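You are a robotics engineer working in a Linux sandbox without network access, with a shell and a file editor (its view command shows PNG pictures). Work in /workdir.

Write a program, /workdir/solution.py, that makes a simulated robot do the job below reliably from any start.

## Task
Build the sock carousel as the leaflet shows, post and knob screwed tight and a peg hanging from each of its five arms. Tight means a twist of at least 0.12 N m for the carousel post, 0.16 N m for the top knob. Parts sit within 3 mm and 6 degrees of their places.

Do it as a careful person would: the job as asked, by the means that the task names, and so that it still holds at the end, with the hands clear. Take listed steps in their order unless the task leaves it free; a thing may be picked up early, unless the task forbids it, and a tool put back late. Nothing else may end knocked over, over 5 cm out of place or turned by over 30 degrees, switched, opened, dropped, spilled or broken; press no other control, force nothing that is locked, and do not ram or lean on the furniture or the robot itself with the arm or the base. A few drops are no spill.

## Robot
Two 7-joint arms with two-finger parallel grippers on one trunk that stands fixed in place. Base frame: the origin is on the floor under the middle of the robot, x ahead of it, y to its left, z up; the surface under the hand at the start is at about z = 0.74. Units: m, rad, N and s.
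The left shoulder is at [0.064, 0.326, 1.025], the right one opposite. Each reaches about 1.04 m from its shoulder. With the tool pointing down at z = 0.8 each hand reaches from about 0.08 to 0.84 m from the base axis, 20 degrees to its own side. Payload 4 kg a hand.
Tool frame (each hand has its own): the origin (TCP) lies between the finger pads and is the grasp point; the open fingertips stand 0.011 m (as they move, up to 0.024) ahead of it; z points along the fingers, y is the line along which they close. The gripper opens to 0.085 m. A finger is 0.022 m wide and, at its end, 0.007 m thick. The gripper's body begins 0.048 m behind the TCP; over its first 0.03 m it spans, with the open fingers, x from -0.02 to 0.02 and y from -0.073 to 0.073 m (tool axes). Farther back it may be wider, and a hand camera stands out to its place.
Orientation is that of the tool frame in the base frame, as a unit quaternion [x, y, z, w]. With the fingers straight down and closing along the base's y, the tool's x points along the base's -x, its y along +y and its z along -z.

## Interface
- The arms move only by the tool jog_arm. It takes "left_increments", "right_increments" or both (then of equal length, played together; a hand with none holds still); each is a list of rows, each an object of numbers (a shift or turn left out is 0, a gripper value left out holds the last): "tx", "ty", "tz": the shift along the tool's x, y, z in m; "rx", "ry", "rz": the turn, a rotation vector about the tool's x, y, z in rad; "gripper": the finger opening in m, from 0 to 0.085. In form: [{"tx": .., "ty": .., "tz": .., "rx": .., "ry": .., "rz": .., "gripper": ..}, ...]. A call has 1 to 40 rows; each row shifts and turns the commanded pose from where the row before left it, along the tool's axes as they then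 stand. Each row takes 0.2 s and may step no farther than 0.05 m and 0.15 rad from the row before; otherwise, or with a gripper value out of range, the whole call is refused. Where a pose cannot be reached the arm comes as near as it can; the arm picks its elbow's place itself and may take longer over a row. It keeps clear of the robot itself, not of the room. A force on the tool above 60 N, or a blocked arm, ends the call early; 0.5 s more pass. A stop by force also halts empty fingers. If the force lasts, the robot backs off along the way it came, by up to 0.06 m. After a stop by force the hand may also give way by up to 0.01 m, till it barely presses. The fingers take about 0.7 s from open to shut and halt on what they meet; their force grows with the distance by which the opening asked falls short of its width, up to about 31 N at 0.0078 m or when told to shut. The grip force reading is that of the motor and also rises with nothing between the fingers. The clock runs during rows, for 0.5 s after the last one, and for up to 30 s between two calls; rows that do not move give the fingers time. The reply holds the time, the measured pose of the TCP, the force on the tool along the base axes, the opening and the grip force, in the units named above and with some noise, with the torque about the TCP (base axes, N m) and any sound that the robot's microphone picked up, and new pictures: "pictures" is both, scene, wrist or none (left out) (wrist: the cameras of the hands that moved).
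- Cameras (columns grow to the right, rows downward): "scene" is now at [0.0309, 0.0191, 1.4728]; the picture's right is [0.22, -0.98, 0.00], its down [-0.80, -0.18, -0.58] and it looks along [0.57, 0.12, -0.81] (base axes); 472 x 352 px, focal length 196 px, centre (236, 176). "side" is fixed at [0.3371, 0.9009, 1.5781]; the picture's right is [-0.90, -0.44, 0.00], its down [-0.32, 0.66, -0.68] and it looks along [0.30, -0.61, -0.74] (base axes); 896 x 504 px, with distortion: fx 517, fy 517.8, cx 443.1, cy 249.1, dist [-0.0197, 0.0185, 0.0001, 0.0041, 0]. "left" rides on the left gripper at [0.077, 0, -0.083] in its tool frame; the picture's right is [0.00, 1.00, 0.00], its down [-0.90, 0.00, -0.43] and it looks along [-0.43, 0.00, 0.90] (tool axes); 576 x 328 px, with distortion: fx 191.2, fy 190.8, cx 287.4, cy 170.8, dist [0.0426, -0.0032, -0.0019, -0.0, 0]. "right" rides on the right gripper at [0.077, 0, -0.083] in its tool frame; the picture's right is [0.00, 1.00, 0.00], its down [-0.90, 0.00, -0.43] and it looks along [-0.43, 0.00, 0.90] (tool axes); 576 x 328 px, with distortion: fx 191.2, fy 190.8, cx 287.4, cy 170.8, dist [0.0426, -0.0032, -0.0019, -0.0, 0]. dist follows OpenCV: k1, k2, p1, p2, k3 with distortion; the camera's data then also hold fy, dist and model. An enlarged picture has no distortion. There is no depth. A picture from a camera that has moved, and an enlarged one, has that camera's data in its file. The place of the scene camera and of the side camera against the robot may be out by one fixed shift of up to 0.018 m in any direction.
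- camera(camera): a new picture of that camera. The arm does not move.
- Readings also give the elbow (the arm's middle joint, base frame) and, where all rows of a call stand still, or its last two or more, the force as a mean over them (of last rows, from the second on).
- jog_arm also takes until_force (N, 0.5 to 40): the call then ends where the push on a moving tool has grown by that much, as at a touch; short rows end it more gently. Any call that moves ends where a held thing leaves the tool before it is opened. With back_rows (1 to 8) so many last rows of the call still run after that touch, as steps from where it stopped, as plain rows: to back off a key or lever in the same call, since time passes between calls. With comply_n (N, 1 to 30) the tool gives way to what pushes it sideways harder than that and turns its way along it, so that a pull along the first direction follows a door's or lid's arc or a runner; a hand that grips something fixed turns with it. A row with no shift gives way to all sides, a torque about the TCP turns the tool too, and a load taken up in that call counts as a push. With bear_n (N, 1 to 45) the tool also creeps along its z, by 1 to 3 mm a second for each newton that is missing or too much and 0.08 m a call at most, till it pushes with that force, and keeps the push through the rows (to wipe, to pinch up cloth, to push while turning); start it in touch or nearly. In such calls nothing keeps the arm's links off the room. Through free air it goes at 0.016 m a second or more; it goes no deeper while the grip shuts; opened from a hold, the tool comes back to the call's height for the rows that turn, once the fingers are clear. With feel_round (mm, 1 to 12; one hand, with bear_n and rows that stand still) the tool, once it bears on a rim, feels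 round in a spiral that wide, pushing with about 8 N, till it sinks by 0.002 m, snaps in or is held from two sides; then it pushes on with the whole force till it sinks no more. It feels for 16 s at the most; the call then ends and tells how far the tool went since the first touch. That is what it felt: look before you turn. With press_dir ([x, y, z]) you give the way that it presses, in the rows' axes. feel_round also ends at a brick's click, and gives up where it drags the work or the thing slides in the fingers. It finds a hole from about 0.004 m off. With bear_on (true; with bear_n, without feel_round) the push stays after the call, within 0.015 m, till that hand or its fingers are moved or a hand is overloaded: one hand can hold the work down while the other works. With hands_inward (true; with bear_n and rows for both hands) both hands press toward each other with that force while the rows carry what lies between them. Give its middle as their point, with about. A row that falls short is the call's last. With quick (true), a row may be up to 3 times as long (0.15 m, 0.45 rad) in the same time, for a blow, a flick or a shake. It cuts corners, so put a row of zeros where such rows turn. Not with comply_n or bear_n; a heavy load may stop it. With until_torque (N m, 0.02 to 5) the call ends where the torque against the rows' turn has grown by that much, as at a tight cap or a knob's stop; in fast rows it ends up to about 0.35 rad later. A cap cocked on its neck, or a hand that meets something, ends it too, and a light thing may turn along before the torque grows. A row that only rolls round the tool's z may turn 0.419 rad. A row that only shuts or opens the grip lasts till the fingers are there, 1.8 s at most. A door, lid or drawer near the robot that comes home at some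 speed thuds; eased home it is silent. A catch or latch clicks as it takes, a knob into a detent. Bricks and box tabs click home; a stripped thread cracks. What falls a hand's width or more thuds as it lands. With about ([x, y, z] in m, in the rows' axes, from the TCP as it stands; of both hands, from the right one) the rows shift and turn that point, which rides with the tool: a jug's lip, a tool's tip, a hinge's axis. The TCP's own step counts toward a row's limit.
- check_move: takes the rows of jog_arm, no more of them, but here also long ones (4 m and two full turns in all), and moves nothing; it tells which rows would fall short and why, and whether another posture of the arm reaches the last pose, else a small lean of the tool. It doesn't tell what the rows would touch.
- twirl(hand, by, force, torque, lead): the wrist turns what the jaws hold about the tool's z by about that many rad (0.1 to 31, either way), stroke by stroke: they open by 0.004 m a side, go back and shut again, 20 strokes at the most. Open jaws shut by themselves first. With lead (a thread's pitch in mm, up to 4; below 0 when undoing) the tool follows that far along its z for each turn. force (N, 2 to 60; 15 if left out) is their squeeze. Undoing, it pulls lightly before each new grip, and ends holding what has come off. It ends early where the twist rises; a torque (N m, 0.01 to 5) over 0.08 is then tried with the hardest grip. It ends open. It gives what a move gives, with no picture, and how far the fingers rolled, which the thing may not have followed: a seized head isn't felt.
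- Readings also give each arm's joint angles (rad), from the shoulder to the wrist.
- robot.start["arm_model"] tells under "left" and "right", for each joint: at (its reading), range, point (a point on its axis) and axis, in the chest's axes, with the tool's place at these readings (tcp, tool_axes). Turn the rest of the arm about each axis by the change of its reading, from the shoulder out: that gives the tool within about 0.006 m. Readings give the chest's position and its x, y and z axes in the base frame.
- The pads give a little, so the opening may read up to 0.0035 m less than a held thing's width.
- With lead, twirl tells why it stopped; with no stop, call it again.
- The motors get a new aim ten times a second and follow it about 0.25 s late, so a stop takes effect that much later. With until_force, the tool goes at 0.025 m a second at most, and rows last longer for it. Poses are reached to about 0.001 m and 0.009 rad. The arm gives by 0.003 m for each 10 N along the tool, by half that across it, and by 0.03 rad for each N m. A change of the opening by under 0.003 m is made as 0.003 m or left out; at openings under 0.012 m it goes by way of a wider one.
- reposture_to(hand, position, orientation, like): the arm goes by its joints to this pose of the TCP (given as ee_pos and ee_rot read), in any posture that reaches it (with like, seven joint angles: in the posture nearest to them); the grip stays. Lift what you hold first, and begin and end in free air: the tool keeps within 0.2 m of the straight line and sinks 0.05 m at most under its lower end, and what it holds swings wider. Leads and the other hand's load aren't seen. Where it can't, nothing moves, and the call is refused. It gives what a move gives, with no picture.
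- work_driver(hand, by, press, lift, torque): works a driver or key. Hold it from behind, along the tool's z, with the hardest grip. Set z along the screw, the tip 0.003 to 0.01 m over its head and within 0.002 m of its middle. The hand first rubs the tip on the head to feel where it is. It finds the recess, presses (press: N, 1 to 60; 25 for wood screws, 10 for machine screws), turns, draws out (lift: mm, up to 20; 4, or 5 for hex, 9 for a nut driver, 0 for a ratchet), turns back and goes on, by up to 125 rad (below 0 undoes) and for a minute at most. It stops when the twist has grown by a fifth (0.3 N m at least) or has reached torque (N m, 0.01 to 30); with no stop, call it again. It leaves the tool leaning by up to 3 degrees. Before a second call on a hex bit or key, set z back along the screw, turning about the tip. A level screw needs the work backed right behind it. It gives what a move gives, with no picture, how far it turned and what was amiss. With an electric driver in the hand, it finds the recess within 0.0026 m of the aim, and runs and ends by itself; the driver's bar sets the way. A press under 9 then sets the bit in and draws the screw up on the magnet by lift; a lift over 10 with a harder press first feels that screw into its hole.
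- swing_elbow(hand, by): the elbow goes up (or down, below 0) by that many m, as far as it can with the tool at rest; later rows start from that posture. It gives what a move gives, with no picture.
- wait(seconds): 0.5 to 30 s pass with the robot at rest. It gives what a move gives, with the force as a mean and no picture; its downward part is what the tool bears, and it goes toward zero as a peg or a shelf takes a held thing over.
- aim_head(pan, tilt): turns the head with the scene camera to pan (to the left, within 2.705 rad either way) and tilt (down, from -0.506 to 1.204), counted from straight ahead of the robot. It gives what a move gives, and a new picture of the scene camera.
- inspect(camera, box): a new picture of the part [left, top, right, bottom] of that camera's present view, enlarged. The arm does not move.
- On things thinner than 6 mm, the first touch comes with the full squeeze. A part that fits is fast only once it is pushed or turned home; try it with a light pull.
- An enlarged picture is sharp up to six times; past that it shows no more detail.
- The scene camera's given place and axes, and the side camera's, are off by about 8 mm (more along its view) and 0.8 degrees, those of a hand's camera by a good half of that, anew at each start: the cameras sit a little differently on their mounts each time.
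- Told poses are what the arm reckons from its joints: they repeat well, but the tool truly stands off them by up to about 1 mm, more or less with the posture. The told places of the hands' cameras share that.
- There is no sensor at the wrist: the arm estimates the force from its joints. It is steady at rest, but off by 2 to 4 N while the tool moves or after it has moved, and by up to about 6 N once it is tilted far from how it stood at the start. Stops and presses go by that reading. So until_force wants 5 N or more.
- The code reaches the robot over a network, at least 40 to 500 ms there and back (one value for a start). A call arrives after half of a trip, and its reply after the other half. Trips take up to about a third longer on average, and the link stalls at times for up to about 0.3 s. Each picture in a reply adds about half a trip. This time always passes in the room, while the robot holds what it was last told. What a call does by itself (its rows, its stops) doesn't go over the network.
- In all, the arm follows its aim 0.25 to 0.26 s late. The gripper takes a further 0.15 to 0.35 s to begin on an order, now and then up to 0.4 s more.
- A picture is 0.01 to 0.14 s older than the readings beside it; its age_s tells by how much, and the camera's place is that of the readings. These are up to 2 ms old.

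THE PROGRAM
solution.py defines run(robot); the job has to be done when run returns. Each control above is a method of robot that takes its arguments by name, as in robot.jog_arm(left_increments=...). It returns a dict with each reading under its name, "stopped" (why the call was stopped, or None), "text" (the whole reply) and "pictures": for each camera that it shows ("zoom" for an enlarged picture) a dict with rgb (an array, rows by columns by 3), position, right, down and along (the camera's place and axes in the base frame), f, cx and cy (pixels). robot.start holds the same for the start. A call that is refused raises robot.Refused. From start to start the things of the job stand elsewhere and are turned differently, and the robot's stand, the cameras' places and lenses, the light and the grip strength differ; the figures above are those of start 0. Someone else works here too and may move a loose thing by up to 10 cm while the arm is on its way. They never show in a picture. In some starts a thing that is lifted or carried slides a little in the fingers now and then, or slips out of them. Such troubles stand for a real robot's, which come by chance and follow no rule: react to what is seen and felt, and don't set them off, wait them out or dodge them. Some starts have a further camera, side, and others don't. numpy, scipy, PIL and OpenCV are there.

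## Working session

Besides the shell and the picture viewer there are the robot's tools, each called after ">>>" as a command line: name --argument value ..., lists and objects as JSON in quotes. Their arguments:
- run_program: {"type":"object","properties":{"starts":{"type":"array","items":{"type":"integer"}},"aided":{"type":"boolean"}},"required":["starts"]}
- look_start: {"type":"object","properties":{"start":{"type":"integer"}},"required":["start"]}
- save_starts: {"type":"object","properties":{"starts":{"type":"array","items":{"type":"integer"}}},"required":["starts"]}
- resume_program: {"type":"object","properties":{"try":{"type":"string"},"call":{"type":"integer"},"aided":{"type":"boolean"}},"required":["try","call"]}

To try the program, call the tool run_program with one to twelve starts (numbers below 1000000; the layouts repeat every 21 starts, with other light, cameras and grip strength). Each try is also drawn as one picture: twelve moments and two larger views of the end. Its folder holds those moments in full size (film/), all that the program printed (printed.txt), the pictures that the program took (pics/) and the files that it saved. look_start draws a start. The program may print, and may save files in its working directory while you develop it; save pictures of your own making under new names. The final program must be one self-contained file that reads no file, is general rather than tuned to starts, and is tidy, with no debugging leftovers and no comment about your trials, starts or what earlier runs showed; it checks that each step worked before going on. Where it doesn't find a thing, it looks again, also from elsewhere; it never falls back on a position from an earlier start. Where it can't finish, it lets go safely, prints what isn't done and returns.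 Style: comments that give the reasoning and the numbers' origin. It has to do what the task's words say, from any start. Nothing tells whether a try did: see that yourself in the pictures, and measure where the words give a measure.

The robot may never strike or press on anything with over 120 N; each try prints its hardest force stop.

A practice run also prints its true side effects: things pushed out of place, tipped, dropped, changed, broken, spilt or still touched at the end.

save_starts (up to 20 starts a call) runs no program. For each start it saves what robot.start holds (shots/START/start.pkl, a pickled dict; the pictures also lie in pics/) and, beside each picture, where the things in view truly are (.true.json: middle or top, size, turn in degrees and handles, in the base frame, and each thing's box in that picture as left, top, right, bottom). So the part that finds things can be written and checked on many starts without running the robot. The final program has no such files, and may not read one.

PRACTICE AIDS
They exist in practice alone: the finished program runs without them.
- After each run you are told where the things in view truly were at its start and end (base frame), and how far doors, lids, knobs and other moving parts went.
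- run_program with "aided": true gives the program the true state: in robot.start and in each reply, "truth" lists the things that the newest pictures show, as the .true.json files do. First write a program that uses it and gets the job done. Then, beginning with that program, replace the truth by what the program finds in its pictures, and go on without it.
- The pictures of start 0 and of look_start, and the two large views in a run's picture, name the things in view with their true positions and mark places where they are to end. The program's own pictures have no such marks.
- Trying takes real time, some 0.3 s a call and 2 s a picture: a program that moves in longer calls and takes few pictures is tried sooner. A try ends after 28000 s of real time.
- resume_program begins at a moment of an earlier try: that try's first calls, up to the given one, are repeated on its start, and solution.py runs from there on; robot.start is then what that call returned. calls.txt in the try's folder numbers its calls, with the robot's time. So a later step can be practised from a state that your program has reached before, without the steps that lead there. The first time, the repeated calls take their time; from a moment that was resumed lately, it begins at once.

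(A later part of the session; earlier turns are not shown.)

```bash
cd /workdir; diff -ru src_026 src | head -400
```

```text
diff -ru src_026/10_geometry.py src/10_geometry.py
--- src_026/10_geometry.py	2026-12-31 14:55:23.268184649 +0000
+++ src/10_geometry.py	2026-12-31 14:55:23.300844861 +0000
@@ -25,10 +25,6 @@
     return v / np.maximum(np.linalg.norm(v, axis=-1, keepdims=True), 1e-12)
 
 
-def wrap(angle, period=2 * np.pi):
-    return (angle + period / 2) % period - period / 2
-
-
 def heading(v):
     return np.arctan2(v[1], v[0])
 
diff -ru src_026/20_parts.py src/20_parts.py
--- src_026/20_parts.py	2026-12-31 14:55:23.268802178 +0000
+++ src/20_parts.py	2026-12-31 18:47:38.077631918 +0000
@@ -101,12 +101,13 @@
     + [p for point, axis in (((20, 0, 4.5), 1), ((48, 0, 6), 2)) for roll in (-0.42, -0.17, 0.17, 0.42)
        for p in pinches_across(point, about_x(roll)[:, axis], 12 + 6 * abs(roll), MAKESHIFT)]
     # What stands out when it has fallen between the rails: the tenon, the end above that, or the rim of the eye.
-    + [p for point, axis, width in (((0, 0, -16), 1, 7.5), ((0, 0, 10), 1, 12), ((96.5, 10, 6), 2, 12), ((96.5, -10, 6), 2, 12))
+    + [p for point, axis, width in (((0, 0, -16), 1, 7.5), ((0, 0, 10), 1, 12),
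+                                    ((96.5, 10, 6), 2, 12), ((96.5, -10, 6), 2, 12))
        for p in pinches_across(point, np.eye(3)[axis], width, MAKESHIFT)])
 
 DISC = Kind("disc", Shape(
     [Round(0, 9.3, 26.7), Round(9.3, 10, 26.7, 26)], marks=[ring(10, 6)], holes=[(ring(10, 5.5)[0], UP)]),
-    "teal", [rest("upright", period=0)], pinches_round(7, 53.4))
+    "teal", [rest("upright", period=0), rest("lying", tipped(90), 180, 1)], pinches_round(7, 53.4))
 
 KNOB = Kind("knob", Shape(
     [Round(0, 24, 15.8, fillet=4)], marks=[ring(0, 4.7)], holes=[(ring(0, 4.5)[0], -UP)]),
diff -ru src_026/30_vision.py src/30_vision.py
--- src_026/30_vision.py	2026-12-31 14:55:23.268753988 +0000
+++ src/30_vision.py	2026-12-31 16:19:03.638844921 +0000
@@ -113,6 +113,13 @@
         back = behind.pose.inv()
         return behind.shape.hides(back(thing.skin), back(self.camera.pose.p), 0).mean() > 0.3
 
+    def shows_bore(self, point):
+        """Whether a level face is plainly darker at this point than round it, even where a shadow lies across."""
+        inner, outer = [sample(self.log, self.camera.project(circle_marks(point, radius)[0])[None]).mean(axis=2)
+                        for radius in (2.5 * MM, 9 * MM)]
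+        # The knob's bore is darker than its face by 0.8 or more.
+        return np.median(inner) < np.percentile(outer, 20) - 0.4
+
     def seek_edges(self, P, T, reach):
         """For world points on model edges: pixels, edge normals, pixels to the picture's edge, its strength."""
         camera = self.camera
@@ -234,7 +241,8 @@
         tint = self.log - table.astype(np.float32)
         red, blue, self.light = tint[..., 0] - tint[..., 1], tint[..., 2] - tint[..., 1], tint.mean(axis=2)
         self.grey = ramp(np.hypot(red, blue), 0.2, 0.12)
-        orange = ramp(red + 0.5 * blue, 0.09, 0.17)
+        # Where the red is overexposed it reads too low, but still higher than the wood's.
+        orange = np.maximum(ramp(red + 0.5 * blue, 0.09, 0.17), ramp(red, 0.24, 0.3) * (self.log[..., 0] > np.log(260)))
         teal = ramp(red, -0.16, -0.3)
         # The hub's sockets are teal too, but far darker than its top.
         teal *= ramp(self.light - grown(np.where(teal > 0.5, self.light, -9), 6), -0.7, -0.4)
diff -ru src_026/40_world.py src/40_world.py
--- src_026/40_world.py	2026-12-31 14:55:23.268782828 +0000
+++ src/40_world.py	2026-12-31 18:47:38.076162589 +0000
@@ -13,10 +13,11 @@
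 
     def __init__(self):
         self.stand, self.loose, self.built = [], [], []
+        self.doubted = []  # a part that may have left its place, but is still to be kept clear of there
         self.tumbled = set()  # kinds of which one was dropped, and may now lie any way up
 
     def things(self, without=()):
-        return [t for t in self.stand + self.loose + self.built if t not in without]
+        return [t for t in self.stand + self.loose + self.built + self.doubted if t not in without]
 
     def obstacles(self, without=()):
         return np.vstack([np.zeros((0, 3))] + [t.skin for t in self.things(without)])
@@ -63,6 +64,24 @@
         hiders = view.held + [t for t in self.built if t is not part]
         return search(view, shape, part.pose, spread, part.pose.R, hiders)
 
+    def follow_spin(self, view):
+        """The hub may have turned on the post with all that it carries; the least turn that fits the arms is taken."""
+        axis, arms = self.built[0].pose.p, self.mounted(ARM)
+        spinning = {thing: thing.pose for thing in self.built if thing.kind in SPINNING}
+
+        def turn_by(spin):
+            for thing, pose in spinning.items():
+                thing.pose = pose.turned(about_z(spin), axis)
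+
+        for spin in sorted(np.radians(np.arange(-180, 180, 12)), key=abs) * bool(arms):
+            turn_by(spin)
+            seen = [self.sight(view, arm) for arm in arms]
+            more = [heading(about_z(-heading(arm.middle - axis)) @ (s.pose(ARM.shape.middle) - axis))
+                    for arm, s in zip(arms, seen) if s.support > 0.45]
+            if 2 * len(more) >= len(arms):
+                return turn_by(spin + np.median(more))
+        turn_by(0)
+
     def confirm(self, view, part):
         seen = self.sight(view, part)
         # A peg's head is as round and as wide as the eye under it, so its colour has to show too.
@@ -116,6 +135,10 @@
             thing.score = float(in_view * ramp(seen.support, 0.35, 0.7) * (0.5 + 0.5 * (inside - 0.5 * around)))
         else:
             thing.score = float(in_view * (inside - around) * (0.5 + 0.5 * seen.support))
+        if thing.kind is KNOB and thing.rest != "lying":
+            # Its outline is the same either way up.
+            if view.shows_bore(thing.middle + 12 * MM * UP) != (thing.rest == "upside down"):
+                thing.score *= 0.25
         # Two things cannot be in one place, nor can one float; of two equal sightings the closer one counts.
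         gap = min([t.distance(thing.skin).min() for t in hiders], default=1.0)
         if gap < -4 * MM or thing.rest == "on rails" and gap > 4 * MM:
@@ -160,7 +183,7 @@
 
     def observe(self, view, colours=COLOURS, recheck=True):
         """Brings the loose things up to date with one picture."""
-        plan = Plan(view, self.stand + self.built + view.held)
+        plan = Plan(view, self.stand + self.built + self.doubted + view.held)
         if plan.seen.sum() < 500:
             return
         if recheck:
diff -ru src_026/50_arms.py src/50_arms.py
--- src_026/50_arms.py	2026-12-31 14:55:23.268821278 +0000
+++ src/50_arms.py	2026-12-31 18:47:38.075409260 +0000
@@ -104,7 +104,7 @@
         self.chain = Chain(start["arm_model"][name], Pose(start["chest position"], np.transpose(start["chest axes"])))
         # The thing in the fingers with its pose in the tool frame, its width there, and the pose to put it back at.
         self.load, self.load_width, self.origin, self.opening = None, 0.0, None, 0.0
-        self.barred = []  # poses that the arm did not get to
+        self.barred = []  # poses that the arm has set out for, but not got to
         self.read(start)
         picture = start["pictures"][name]
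         self.intrinsics = np.array([[picture["f"], 0, picture["cx"]],
@@ -118,7 +118,7 @@
     def read(self, reply):
         before, self.opening = self.opening, reply[f"{self.name}_width"]
         self.pose = Pose(reply[f"{self.name}_ee_pos"], Rotation.from_quat(reply[f"{self.name}_ee_rot"]).as_matrix())
-        self.joints = np.array(reply[f"{self.name}_joint angles"])
+        self.joints, self.force = np.array(reply[f"{self.name}_joint angles"]), reply[f"{self.name}_wrist_force"]
         # While the fingers keep hold of a part, their opening is steady to a millimetre.
         if self.load and (abs(self.opening - before) > 1.5 * MM or not self.grips(self.load_width)):
             raise Trouble(f"the {self.load.kind.name} has slipped")
@@ -154,22 +154,33 @@
             last = pose
         return self.play(rows + [{"tz": 0.0}], **options)
 
-    def go(self, pose, joints, splits=2):
-        """Goes by the joints. The robot refuses some free ways as a whole; they are split, and at last jogged."""
+    def reposture(self, pose, joints):
+        """Tells whether the robot took the order; it refuses some free ways as a whole."""
         try:
-            reply = self.read(self.robot.reposture_to(
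+            self.read(self.robot.reposture_to(
                 hand=self.name, position=pose.p.tolist(), orientation=Rotation.from_matrix(pose.R).as_quat().tolist(),
                 like=joints.tolist()))
         except self.robot.Refused:
+            return False
+        return True
+
+    def go(self, pose, joints, splits=2):
+        """Goes by the joints, if need be in shorter stretches, and at last by a jog."""
+        road = np.linspace(self.joints, joints, 5)
+        places = np.array([self.chain.forward(q)[0].p for q in road])
+        # Where this road strays 0.2 m from the straight line or sinks by 0.05 m, the robot would choose another.
+        strays = (np.linalg.norm(places - np.linspace(places[0], places[-1], 5), axis=1).max() > 0.14
+                  or places[:, 2].min() < places[[0, -1], 2].min() - 0.035)
+        if splits and strays or not self.reposture(pose, joints):
             if splits:
-                middle = (self.joints + joints) / 2
-                self.go(self.chain.forward(middle)[0], middle, splits - 1)
+                self.go(self.chain.forward(road[2])[0], road[2], splits - 1)
                 return self.go(pose, joints, splits - 1)
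-            reply = self.jog(pose, until_force=15)
+            self.jog(pose, until_force=15)
         distance, angle = self.pose.gap(pose)
         if distance > 5 * MM or angle > 0.1:
-            self.barred.append(pose)
-            raise Trouble(f"the {self.name} arm stopped on its way: {reply['stopped']}")
+            if np.linalg.norm(self.force) > 12:
+                self.jog(self.pose.shifted(0.05 * unit(self.force)), step=5 * MM, until_force=15)
+            raise Trouble(f"the {self.name} arm was stopped on its way")
 
     def settle(self, pose):
         """A short move that has to end exactly: by the joints it is good to 0.5 mm, as a jog to 1 mm."""
diff -ru src_026/60_planning.py src/60_planning.py
--- src_026/60_planning.py	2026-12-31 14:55:23.268711868 +0000
+++ src/60_planning.py	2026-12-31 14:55:23.302817140 +0000
@@ -8,7 +8,8 @@
 HOVER = 4 * MM  # above the first touch, for an arm and a camera that are good to about a millimetre each
 # How the pads cover the pinched point, best first: how far their tips reach past it, and how far it lies from
 # their middle line. A flat thing can be taken aslant only by the pads' lower corners.
-HOLDS = [(overlap * MM, aside * MM) for overlap, aside in ((14, 0), (11, 0), (8, 0), (6, 0), (4.5, 0), (3, 0), (4.5, 7), (3, 7))]
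+HOLDS = [(overlap * MM, aside * MM)
+         for overlap, aside in ((14, 0), (11, 0), (8, 0), (6, 0), (4.5, 0), (3, 0), (4.5, 7), (3, 7))]
 LEAST_OVERLAP, MOST_ASIDE = HOLDS[-1]
 MAX_TILT = np.radians(92)  # from the side at most, never from below
 UPRIGHT_REACH = 0.65  # from the shoulder, with the tool pointing down over the knob and the elbow still bent
@@ -300,7 +301,8 @@
             spot = spots[merit.argmax()]
             merit[np.linalg.norm(spots - spot, axis=1) < 0.09] = -np.inf
             placed = [Thing.lying(thing.kind, rest, spot, yaw) for rest in rests for yaw in np.arange(12) * np.pi / 6]
-            seats = [Seat(None, t.pose, rest=t.rest, drop=drop) for t in placed if tree.query(t.skin[::3, :2])[0].min() > ROOM
+            seats = [Seat(None, t.pose, rest=t.rest, drop=drop)
+                     for t in placed if tree.query(t.skin[::3, :2])[0].min() > ROOM
                      for drop in (0, DROP) if not (drop and t.rest == "on end")]
             found += [seats] * bool(seats)
         return found
diff -ru src_026/70_looking.py src/70_looking.py
--- src_026/70_looking.py	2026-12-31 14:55:23.268839558 +0000
+++ src/70_looking.py	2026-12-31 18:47:38.075033000 +0000
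@@ -21,7 +21,9 @@
 
     def travel(self, hand, *run):
         for pose, joints in self.planner.road(hand, *run):
+            hand.barred.append(pose)
             hand.go(pose, joints)
+            hand.barred.pop()
 
     def park(self, hand):
         if hand.pose.gap(hand.home)[0] > 0.02:
diff -ru src_026/80_handling.py src/80_handling.py
--- src_026/80_handling.py	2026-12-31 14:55:23.268856658 +0000
+++ src/80_handling.py	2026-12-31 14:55:35.469947587 +0000
@@ -38,7 +38,7 @@
         raise Trouble(f"the {thing.kind.name} looks different from every side")
 
     def pinch(self, hand, pose, width, opening):
-        """Goes in along the fingers and shuts them; draws back again unless they hold something of that width."""
+        """Goes in along the fingers and shuts them; tells whether they hold something of that width, else draws back."""
         if abs(hand.opening - opening) > 2 * MM:
             hand.set_fingers(opening)
         if hand.pose.gap(backed(pose, LOOK_BACK))[0] > 8 * MM or hand.pose.gap(pose)[1] > 0.1:
@@ -47,16 +47,23 @@
         stopped = hand.jog(pose, step=5 * MM, until_force=10)["stopped"]
         if not stopped or hand.pose.gap(pose)[0] < 2 * MM:
             hand.set_fingers(0)
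-        if not hand.grips(width):
-            hand.set_fingers(opening)
-            hand.jog(backed(hand.pose, LOOK_BACK))
-            raise Trouble("the fingers did not get round the part")
+        if hand.grips(width):
+            return True
+        hand.set_fingers(opening)
+        hand.jog(backed(hand.pose, LOOK_BACK))
+        return False
 
     def pick(self, move):
         hand, thing = move.hand, move.thing
         pose = thing.pose @ move.grasp
-        self.pinch(hand, pose, move.width, move.opening)
+        gripped = self.pinch(hand, pose, move.width, move.opening)
         self.world.forget(thing)
+        if not gripped:
+            # It may never have been what it seemed, so it is looked for afresh.
+            self.seek(thing.kind, thing.middle)
+            if self.world.missing(thing.kind):
+                self.world.lose(thing)
+            raise Trouble(f"the fingers did not get round the {thing.kind.name}")
         # The pads centre the thing between them; along them it stays where it lay.
         held = hand.pose.inv() @ thing.pose
         hand.load, hand.load_width = Thing(thing.kind, move.grasp.inv(), thing.rest), move.width
diff -ru src_026/90_job.py src/90_job.py
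--- src_026/90_job.py	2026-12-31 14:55:23.268908528 +0000
+++ src/90_job.py	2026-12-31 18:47:38.077198988 +0000
@@ -80,7 +80,8 @@
         hand, pose = move.hand, foot.pose @ move.grasp
         self.work_with(hand)
         self.travel(hand, backed(pose, LOOK_BACK), pose, pose.shifted(shift))
-        self.pinch(hand, pose, move.width, move.opening)
+        if not self.pinch(hand, pose, move.width, move.opening):
+            raise Trouble("the fingers did not get round the foot's stud")
         hand.jog(pose.shifted(shift), step=3 * MM, until_force=30)
         foot.pose = foot.pose.shifted((hand.pose.p - pose.p) * [1, 1, 0])
         hand.settle(hand.pose)
@@ -121,20 +122,24 @@
 
     def review(self, parts):
         """A part that is not seen in its place, and turns up on the table, has to be mounted again."""
+        world = self.world
         for part in self.unconfirmed(parts):
-            self.world.built.remove(part)
-            self.world.tumbled.add(part.kind)
+            world.built.remove(part)
+            world.doubted = [part]
+            world.tumbled.add(part.kind)
             self.seek(part.kind, part.middle)
-            if self.world.missing(part.kind):
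+            world.doubted = []
+            if world.missing(part.kind):
                 print(f"The {part.kind.name} was felt to go home, but cannot be made out in the pictures.")
-                self.world.built.append(part)
+                world.built.append(part)
 
     def relocate(self):
-        """Looks for the foot again, from above the carousel's top; someone may have moved it."""
+        """Looks at the whole carousel from above: the foot may have been moved, and the hub turned."""
         foot = self.world.built[0]
         view = self.look_at(foot.middle, 0.2, 0.35)
         if not self.world.confirm(view, foot):
             self.world.follow(foot, (self.world.find_foot([view]) or foot).pose)
+        self.world.follow_spin(view)
 
     def mount(self, kind):
         if kind is POST:
@@ -149,6 +154,9 @@
         if seat.thread and not self.screw(hand, seat, move.grasp):
             print(f"The {kind.name} may not be tight.")
         self.release(hand)
+        if kind is KNOB:
+            # As it tightens, it may take the hub round with it.
+            self.relocate()
         # The knob fixes the arms, and after the last peg everything that shows is checked once more.
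         self.review([part] + self.world.mounted(ARM) * (kind is KNOB) if self.to_do() else
                     [t for t in self.world.built if t.kind in (ARM, KNOB, PEG)])
```

```bash
cd /workdir; cat src/20_parts.py src/40_world.py
```

```text
# ---------------------------------------------------------------- the things
# Sizes are in mm, measured on enlarged pictures and between the jaws. Every part has its z upward
# as it sits in the finished carousel, and its origin in the face that it sits on.

TABLE = 0.74
FIFTH = 2 * np.pi / 5
SOCKET_RADIUS, EYE_RADIUS = 18 * MM, 96.5 * MM  # hub axis to tenon, and tenon to the middle of the eye

Rest = namedtuple("Rest", "pose period turns")
Pinch = namedtuple("Pinch", "point across width cost")
# Pinches that cost this much are no good for mounting a part. They fetch what lies close to a fixture, or
# crosswise far out, where the tool has to lean outward to reach.
MAKESHIFT = 4.0


class Kind:
    """A sort of thing: its shape, its colour, the ways it can lie, and where it can be pinched."""

    def __init__(self, name, shape, colour, rests, pinches=()):
        self.name, self.shape, self.colour, self.pinches = name, shape, colour, pinches
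        self.nose = shape.hull[:, 2].min() * UP  # the end that goes in first
        self.rests = {}
        for rest, R, period, turns, lift in rests:
            # Put its middle over the origin and its lowest point on whatever it lies on.
            p = -R @ shape.middle
            p[2] = lift * MM - (shape.hull @ R[2]).min()
            self.rests[rest] = Rest(Pose(p, R), period, turns)

    def stops(self, most_turns):
        """The rests on which it can be laid down on the bare table."""
        return [name for name, rest in self.rests.items()
                if rest.turns <= most_turns and name not in ("on rails", "in the rack")]

    def headings(self, rest):
        """The headings to try in a search: steps that move its ends by about 7 mm."""
        return np.arange(0, self.rests[rest].period + 1e-6, min(7 * MM / self.shape.radius, 0.2))


def rest(name, R=np.eye(3), period=360, turns=0, lift=0):
    """period: the turn in degrees after which it looks the same again (0 if round).
    turns: how many quarter turns, each a move of its own, may be needed before it can be mounted."""
    return name, R, np.radians(period), turns, lift


def pinches_across(point, direction, width, cost=0.0):
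    return [Pinch(np.array(point) * MM, sign * direction, width * MM, cost) for sign in (1, -1)]


def pinches_round(z, width, cost=0.0, angles=range(0, 180, 15)):
    """A round thing can be pinched across any diameter."""
    return [p for a in np.radians(angles) for p in pinches_across((0, 0, z), about_z(a)[:, 1], width, cost)]


def ring(z, radius, x=0.0):
    return circle_marks(np.array([x, 0, z]) * MM, radius * MM)


def polygon_marks(corners):
    return [line_marks(a, b) for a, b in zip(corners, np.roll(corners, 1, axis=0))]


def tipped(degrees):
    return about_y(np.radians(degrees))


OVER = about_x(np.pi)
SOCKETS = [np.array([[10.7, -4.2, 25], [25.3, -4.2, 25], [25.3, 4.2, 25], [10.7, 4.2, 25]]) * MM
           @ about_z(k * FIFTH).T for k in range(5)]
PEG_TAPER = [np.array([[-6.1, y, -40.5], [-3, y, -56], [3, y, -56], [6.1, y, -40.5]]) * MM for y in (-4, 4)]

FOOT = Kind("foot", Shape(
    [Round(0, 9.6, 79.7), Round(9.6, 22, 79.7, 28, blunt=True), Round(22, 28.5, 14),
     Round(28.5, 41, 4), Round(41, 42, 4, 3)], grain=8 * MM),
    "dark", [rest("upright", period=0)], pinches_round(35, 8))

POST = Kind("post", Shape(
    [Round(0, 0.8, 13.2, 14), Round(0.8, 15.5, 14), Round(15.5, 16.3, 14, 13.2), Round(16.3, 109, 10),
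     Round(109, 125, 15), Round(125, 169.5, 4.5), Round(169.5, 182.9, 3.85), Round(182.9, 184, 3.85, 2.85)]),
    "metal", [rest("on end", period=0), rest("lying", tipped(89.5), turns=1)],
    # Its weight is centred 75 mm up the shaft; the collar is for turning it.
    [p for z in (75, 62, 88, 48) for p in pinches_round(z, 20, abs(z - 75) / 30, [0])] + pinches_round(120, 30, 3)
    + pinches_round(75, 20, 1, (-24, -12, 12, 24)))
HIGHLIGHT = Round(2, 170, 2)  # the bright streak along the post

HUB = Kind("hub", Shape(
    [Round(0, 24.3, 29), Round(24.3, 25, 29, 28.3)],
    marks=[ring(25, 5.5), ring(0, 5.5)] + [m for corners in SOCKETS for m in polygon_marks(corners)],
    holes=[(corners, UP) for corners in SOCKETS] + [(ring(25, 5)[0], UP), (ring(0, 5)[0], -UP)]),
    "teal", [rest("upright", period=72), rest("lying", tipped(90), turns=1), rest("upside down", OVER, 0, 2)],
    pinches_round(16, 58) + pinches_round(10, 58, 0.7))

ARM = Kind("arm", Shape(
    [Block((-6.6, 86), (-6, 6), (0, 12)), Round(0, 12, 13.25, x=96.5, bore=8.9),
     Block((-6.6, 6.6), (-3.75, 3.75), (-18, 0))]),
    "white", [rest("upright", tipped(9.8)), rest("on rails", lift=4), rest("on end", tipped(-90), turns=1),
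              rest("on its left", tipped(-3.8) @ about_x(-np.pi / 2), turns=2),
              rest("on its right", tipped(-3.8) @ about_x(np.pi / 2), turns=2), rest("upside down", OVER, turns=2)],
    [p for x in (15, 24, 34, 48, 68) for z, axis, cost in ((7, 1, 0), (6, 2, 0), (4, 1, 0.5))
     for p in pinches_across((x, 0, z), np.eye(3)[axis], 12, cost + (x - 15) / 50)]
    + [p for point, axis in (((20, 0, 4.5), 1), ((48, 0, 6), 2)) for roll in (-0.42, -0.17, 0.17, 0.42)
       for p in pinches_across(point, about_x(roll)[:, axis], 12 + 6 * abs(roll), MAKESHIFT)]
    # What stands out when it has fallen between the rails: the tenon, the end above that, or the rim of the eye.
    + [p for point, axis, width in (((0, 0, -16), 1, 7.5), ((0, 0, 10), 1, 12),
                                    ((96.5, 10, 6), 2, 12), ((96.5, -10, 6), 2, 12))
       for p in pinches_across(point, np.eye(3)[axis], width, MAKESHIFT)])

DISC = Kind("disc", Shape(
    [Round(0, 9.3, 26.7), Round(9.3, 10, 26.7, 26)], marks=[ring(10, 6)], holes=[(ring(10, 5.5)[0], UP)]),
    "teal", [rest("upright", period=0), rest("lying", tipped(90), 180, 1)], pinches_round(7, 53.4))

KNOB = Kind("knob", Shape(
    [Round(0, 24, 15.8, fillet=4)], marks=[ring(0, 4.7)], holes=[(ring(0, 4.5)[0], -UP)]),
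    "orange", [rest("upright", period=0), rest("lying", tipped(90), turns=1), rest("upside down", OVER, 0, 2)],
    pinches_round(16, 32) + pinches_round(10, 32, 0.7))

PEG = Kind("peg", Shape(
    [Round(0, 12.5, 12.8), Block((-6.1, 6.1), (-4, 4), (-40.5, 0)), Block((-3, 3), (-4, 4), (-56, -40.5))],
    marks=[m for corners in PEG_TAPER for m in polygon_marks(corners)[1:]]),
    "orange", [rest("lying", tipped(80) @ about_z(np.pi / 2)), rest("on edge", tipped(80)),
               rest("upside down", OVER, 0, 1), rest("in the rack", period=0, lift=6)],
    pinches_round(7, 25.6) + [p for z in (-18, -30) for axis, width in zip(np.eye(3), (12.2, 8))
                              for p in pinches_across((0, 0, z), axis, width, MAKESHIFT)])
# From end to end as it lies, level with the tip of its tail.
PEG.pinches += [p for lie in ("lying", "on edge") for back in [PEG.rests[lie].pose.inv()]
                for p in pinches_across(back([0.8 * MM, 0, 7 * MM]) / MM, back.R[:, 0], 69.5, MAKESHIFT)]

ORDER = [POST, HUB] + [ARM] * 5 + [DISC, KNOB] + [PEG] * 5  # as on the leaflet

PEG_HEAD = Kind("peg's head", Shape(PEG.shape.solids[:1]), "orange", [])

# The space that the finished carousel takes up, however its hub is turned.
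FINISHED = Kind("carousel", Shape([Round(0, 225, 30), Round(134, 203, 130)], grain=10 * MM), None, [])

RACK_HOLES = [np.array([42 * k, 0, 62]) * MM for k in range(-2, 3)]
RACK = Kind("rack", Shape(
    [Block((-112, 112), (-20, 20), (54, 62))] + [Block((s * 100, s * 110), (-35, 35), (0, 54)) for s in (1, -1)],
    holes=[(circle_marks(centre, 8 * MM)[0], UP) for centre in RACK_HOLES], grain=6 * MM),
    "wood", [rest("upright", period=180)])

HOLDER = Kind("holder", Shape([Block((-35, 35), (-35, 35), (0, 25))], marks=[ring(25, 14.5)],
                              holes=[(ring(25, 12)[0], UP)], grain=6 * MM), "wood", [rest("upright", period=90)])

RAILS = Kind("rails", Shape(
    [Block((-100, 100), (s * 17.5, s * 27.5), (0, 22)) for s in (1, -1)]
    + [Block((s * 83, s * 97), (-17.5, 17.5), (0, 8)) for s in (1, -1)], grain=6 * MM),
    "wood", [rest("upright", period=180)])

LEAFLET, HEM = [Kind("leaflet", Shape([Block((0, 2), (-210, 210), (0, height))], grain=10 * MM), None,
                     [rest("upright", tipped(29.5))]) for height in (340, 60)]


class Thing:
    """One thing on the table or in the carousel, as last seen."""

    def __init__(self, kind, pose, rest=None, score=0.0):
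        self.kind, self.shape, self.pose, self.rest, self.score = kind, kind.shape, pose, rest, score

    @classmethod
    def lying(cls, kind, rest, spot, yaw):
        return cls(kind, Pose([spot[0], spot[1], TABLE], about_z(yaw)) @ kind.rests[rest].pose, rest)

    @property
    def middle(self):
        return self.pose(self.shape.middle)

    @property
    def skin(self):
        return self.pose(self.shape.skin)

    def distance(self, points):
        return self.shape.distance(self.pose.inv()(points))


def fingertip(opening):
    """How far the fingertips stand ahead of the TCP: 11 mm when open, more as the 57 mm links swing in."""
    sine = 0.6575 - (0.085 - opening) / 2 / 0.05715
    return 0.011 + 0.0531 * (np.sqrt(1 - sine ** 2) - 0.7534)


@functools.cache
def gripper_shapes(opening_mm):
    """The gripper in its tool frame: the part that its own camera sees, and the whole of it."""
    tip, y = fingertip(opening_mm * MM) / MM, opening_mm / 2
    front = [Block((-20, 20), (-73, 73), (-85, -62)), Block((-20, 20), (-30, 30), (-62, -48))]
    for s in (1, -1):
        front += [Block((-11, 11), (s * y, s * (y + 7.5)), (tip - 7, tip)),
                  Block((-11, 11), (s * y, s * (y + 14)), (tip - 39, tip - 6)),
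                  Block((-16, 16), (s * y, s * min(y + 38, 76)), (tip - 55, tip - 39)),
                  Block((-20, 20), (s * y, s * min(y + 58, 76)), (-62, tip - 50))]
    back = [Round(-360, -85, 46), Block((-56, 0), (-15, 15), (-120, -82)),
            Block((0, 100), (-25, 25), (-128, -81)), Block((0, 87), (-46, 46), (-205, -135))]
    return Shape(front, grain=0.1), Shape(front + back, grain=0.1)


# ---------------------------------------------------------------- what is where

FIXTURES = (RACK, HOLDER, RAILS)
SPINNING = (HUB, ARM, PEG)
COLOURS = ("wood", "teal", "orange", "white", "metal")
FAIR = 0.3  # true sightings score more than this; a thing that is only supposed to be there scores just this
USUAL_RESTS = {POST: ["lying"], PEG: ["lying", "on edge"], ARM: ["upright", "on rails"]}


class World:
    """The leaflet's stand, the loose things on the table, and the carousel as far as it is built."""

    def __init__(self):
        self.stand, self.loose, self.built = [], [], []
        self.doubted = []  # a part that may have left its place, but is still to be kept clear of there
        self.tumbled = set()  # kinds of which one was dropped, and may now lie any way up

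    def things(self, without=()):
        return [t for t in self.stand + self.loose + self.built + self.doubted if t not in without]

    def obstacles(self, without=()):
        return np.vstack([np.zeros((0, 3))] + [t.skin for t in self.things(without)])

    def lying(self, kind):
        return [t for t in self.loose if t.kind is kind]

    def mounted(self, kind):
        return [t for t in self.built if t.kind is kind]

    def missing(self, kind):
        """Whether a part of this kind is neither mounted nor plainly seen on the table."""
        return len(self.mounted(kind)) + sum(t.score > FAIR for t in self.lying(kind)) < ORDER.count(kind)

    def forget(self, thing):
        self.loose = [t for t in self.loose if t is not thing]

    def lose(self, part):
        """Takes note that a part has fallen. One that fell on end may still stand, which no wide search would show."""
        self.tumbled.add(part.kind)
        standing = part.kind.rests.get("on end")
        if standing and standing.pose.R[2] @ part.pose.R[2] > 0.95:
            fall = TABLE - part.skin[:, 2].min()
            self.loose.append(Thing(part.kind, part.pose.shifted(fall * UP), "on end", FAIR))

    def follow(self, part, seen):
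        """Takes over a new sighting of a mounted part."""
        if part.kind in (ARM, PEG):
            # These have some degrees and millimetres of play, and tell little about the rest.
            part.pose = seen
            return
        axis, spin = self.built[0].pose.p, about_z(heading((seen.R @ part.pose.R.T)[:, 0]) * (part.kind is HUB))
        shift = (seen(part.shape.middle) - part.pose.turned(spin, axis)(part.shape.middle)) * [1, 1, 0]
        for thing in self.built:
            thing.pose = (thing.pose.turned(spin, axis) if thing.kind in SPINNING else thing.pose).shifted(shift)

    def sight(self, view, part):
        """Looks for a mounted part near its place."""
        # An arm swings with the hub and in its socket, and sags until the knob clamps it.
        sag = 0.3 if self.mounted(KNOB) else 6
        spin = 8 if self.mounted(ARM) else 36
        spread = {ARM: (4, 12, sag, 0.3, sag, 10), HUB: (5, 5, 0.3, 0, 0, spin)}.get(part.kind, (5, 5, 0.3, 0, 0, 0))
        shape = PEG_HEAD.shape if part.kind is PEG else part.shape
        hiders = view.held + [t for t in self.built if t is not part]
        return search(view, shape, part.pose, spread, part.pose.R, hiders)

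    def follow_spin(self, view):
        """The hub may have turned on the post with all that it carries; the least turn that fits the arms is taken."""
        axis, arms = self.built[0].pose.p, self.mounted(ARM)
        spinning = {thing: thing.pose for thing in self.built if thing.kind in SPINNING}

        def turn_by(spin):
            for thing, pose in spinning.items():
                thing.pose = pose.turned(about_z(spin), axis)

        for spin in sorted(np.radians(np.arange(-180, 180, 12)), key=abs) * bool(arms):
            turn_by(spin)
            seen = [self.sight(view, arm) for arm in arms]
            more = [heading(about_z(-heading(arm.middle - axis)) @ (s.pose(ARM.shape.middle) - axis))
                    for arm, s in zip(arms, seen) if s.support > 0.45]
            if 2 * len(more) >= len(arms):
                return turn_by(spin + np.median(more))
        turn_by(0)

    def confirm(self, view, part):
        seen = self.sight(view, part)
        # A peg's head is as round and as wide as the eye under it, so its colour has to show too.
        if seen.support < 0.45 or part.kind is PEG and Plan(view).agreement(Thing(PEG_HEAD, seen.pose))[1] < 0.6:
            return False
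        if part.kind is not ARM or self.mounted(KNOB):
            self.follow(part, seen.pose)
        return True

    def find_leaflet(self, views):
        """The leaflet is the one tall obstacle, and its print must not be taken for parts."""
        found = []
        for view in views:
            hem = Plan(view).find_leaflet()
            seen = fit([view], hem.shape, hem.pose, (10, 10, 1, 0.1, 0.5, 4), reach=8 * MM)
            found.append((hem.score * seen.support, seen.pose))
        score, pose = max(found, key=lambda f: f[0])
        if score > 7:
            # It stands like a tent, so there is a second panel behind the ridge.
            self.stand = [Thing(LEAFLET, pose), Thing(LEAFLET, pose.turned(about_z(np.pi), pose([0, 0, 0.34])))]

    def find_foot(self, views):
        found = [self.measure(view, plan, thing) for view in views for plan in [Plan(view, self.stand)]
                 for thing in plan.find_grey(FOOT, "upright", 1)]
        foot = max((t for t in found if t.score > 0.25), key=lambda t: t.score, default=None)
        return foot and Thing.lying(FOOT, "upright", foot.middle, 0)

    def measure(self, view, plan, thing):
        """Fits a thing that rests on something, and scores how well the picture bears it out."""
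        hiders = [t for t in self.stand + self.built + self.loose
                  if t.kind is not thing.kind and t.kind.colour in ("dark", "metal", "wood")
                  and np.linalg.norm(t.middle - thing.middle) < 0.25 and not self.same(t, thing)]
        # An arm may lie across another part, at another height and tilt than on the table.
        give = 2.0 if thing.kind is ARM else 0.5
        guesses, spread, axes = [thing.pose], (6, 6, give, give, give, 4), np.eye(3)
        if thing.kind is POST and thing.rest == "lying":
            # Its two thick parts look alike from afar, and only they tell where it lies along its length.
            guesses += [thing.pose.turned(about_z(np.pi), thing.pose(z * MM * UP)) for z in (92, 62.5)]
            spread, axes = (20, 5, give, give, give, 3), about_z(heading(thing.pose.R[:, 2]))
        elif thing.rest == "on end" and thing.score <= FAIR:
            spread = (14, 14, give, 3, 3, 8)
        seen = max((search(view, thing.shape, guess, spread, axes, hiders) for guess in guesses),
                   key=lambda seen: seen.support)
        thing = Thing(thing.kind, seen.pose, thing.rest)
        in_view, inside, around = plan.agreement(thing)
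        if thing.rest == "on end":
            # It turns no bright face upward.
            thing.score = float(in_view * ramp(seen.support, 0.3, 0.6))
        elif thing.kind is POST:
            # Its outline has a support of 0.55 or more, and that of things like it stays under 0.45.
            thing.score = float(in_view * ramp(seen.support, 0.35, 0.7) * (0.5 + 0.5 * (inside - 0.5 * around)))
        else:
            thing.score = float(in_view * (inside - around) * (0.5 + 0.5 * seen.support))
        if thing.kind is KNOB and thing.rest != "lying":
            # Its outline is the same either way up.
            if view.shows_bore(thing.middle + 12 * MM * UP) != (thing.rest == "upside down"):
                thing.score *= 0.25
        # Two things cannot be in one place, nor can one float; of two equal sightings the closer one counts.
        gap = min([t.distance(thing.skin).min() for t in hiders], default=1.0)
        if gap < -4 * MM or thing.rest == "on rails" and gap > 4 * MM:
            thing.score *= 0.8
        thing.score -= 0.05 * plan.pixel / MM
        return thing

    @staticmethod
    def same(one, other):
        """Whether two sightings must be of one and the same thing."""
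        if one.kind is other.kind and one.kind not in (ARM, PEG):
            return True
        # One picture tells little of a thing's height, so they are compared at the same one.
        level = (one.middle - other.middle)[2] * UP
        shared = (one.distance(other.skin + level) < 4 * MM).mean() + (other.distance(one.skin - level) < 4 * MM).mean()
        return shared > 0.55 and (one.kind.colour == other.kind.colour or {one.kind, other.kind} == {ARM, POST})

    def note(self, thing):
        rivals = [t for t in self.loose if self.same(t, thing)]
        if thing.score > FAIR and all(thing.score > t.score for t in rivals):
            self.loose = [t for t in self.loose if t not in rivals] + [thing]

    def rests(self, kind):
        if kind in self.tumbled:
            return [rest for rest in kind.rests if rest not in ("in the rack", "on end")]
        return USUAL_RESTS.get(kind, ["upright"])

    def recheck(self, view, plan):
        """Follows the known things in a new picture, and forgets those that have plainly gone."""
        for thing in list(self.loose):
            in_view, coloured, _ = plan.agreement(thing)
            if in_view < 0.6 or thing.rest == "in the rack" or any(view.hidden(thing, t) for t in self.lying(RACK)):
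                continue
            again = self.measure(view, plan, thing)
            if again.score > 0.6 * thing.score:
                thing.pose, thing.score = again.pose, again.score
            elif coloured < 0.2 and thing.kind is not POST and thing.rest != "on end":
                self.loose.remove(thing)
            else:
                # Any fair sighting may now take its place.
                thing.score = FAIR

    def observe(self, view, colours=COLOURS, recheck=True):
        """Brings the loose things up to date with one picture."""
        plan = Plan(view, self.stand + self.built + self.doubted + view.held)
        if plan.seen.sum() < 500:
            return
        if recheck:
            self.recheck(view, plan)
        standing = [t for t in self.loose if t.rest == "on end" and t.score > FAIR]
        for thing in standing:
            plan.hide(thing)
        settled = [t.kind for t in self.built + standing if t.kind not in (ARM, PEG)]
        for colour in colours:
            kinds = [k for k in FIXTURES + (HUB, DISC, KNOB, PEG, ARM, POST) if k.colour == colour and k not in settled]
            if colour == "orange":
                self.find_in_rack(view, plan)
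            if kinds and colour != "metal":
                for readings in plan.find_coloured(colour, [(k, rest) for k in kinds for rest in self.rests(k)]):
                    self.note(max((self.measure(view, plan, t) for t in readings), key=lambda t: t.score))
            elif kinds:
                for thing in self.lying(ARM) + self.lying(RACK):
                    if thing.score > 0.6:
                        plan.hide(thing)
                for thing in plan.find_grey(POST, "lying", 3):
                    self.note(self.measure(view, plan, thing))

    def take_stock(self, views, colours=COLOURS):
        """Finds everything in the views of a survey: first what hides or resembles other things."""
        if not self.stand:
            self.find_leaflet(views[2::3])
        if not self.built:
            self.built = [foot for foot in [self.find_foot(views)] if foot]
        for some in (colours[:1], colours[1:]):
            for view in views:
                self.observe(view, some, recheck=False)

    def find_in_rack(self, view, plan):
        """A peg in the rack shows little more than its head, so each hole is looked at by itself."""
        for rack in self.lying(RACK):
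            for hole in rack.pose(RACK_HOLES):
                head = Thing(PEG_HEAD, Pose(hole))
                in_view, inside, around = plan.agreement(head)
                if in_view > 0.5 and inside > 0.75:
                    head = self.measure(view, plan, head)
                    self.note(Thing(PEG, head.pose, "in the rack", head.score))
                    plan.hide(Thing(PEG, head.pose))
```

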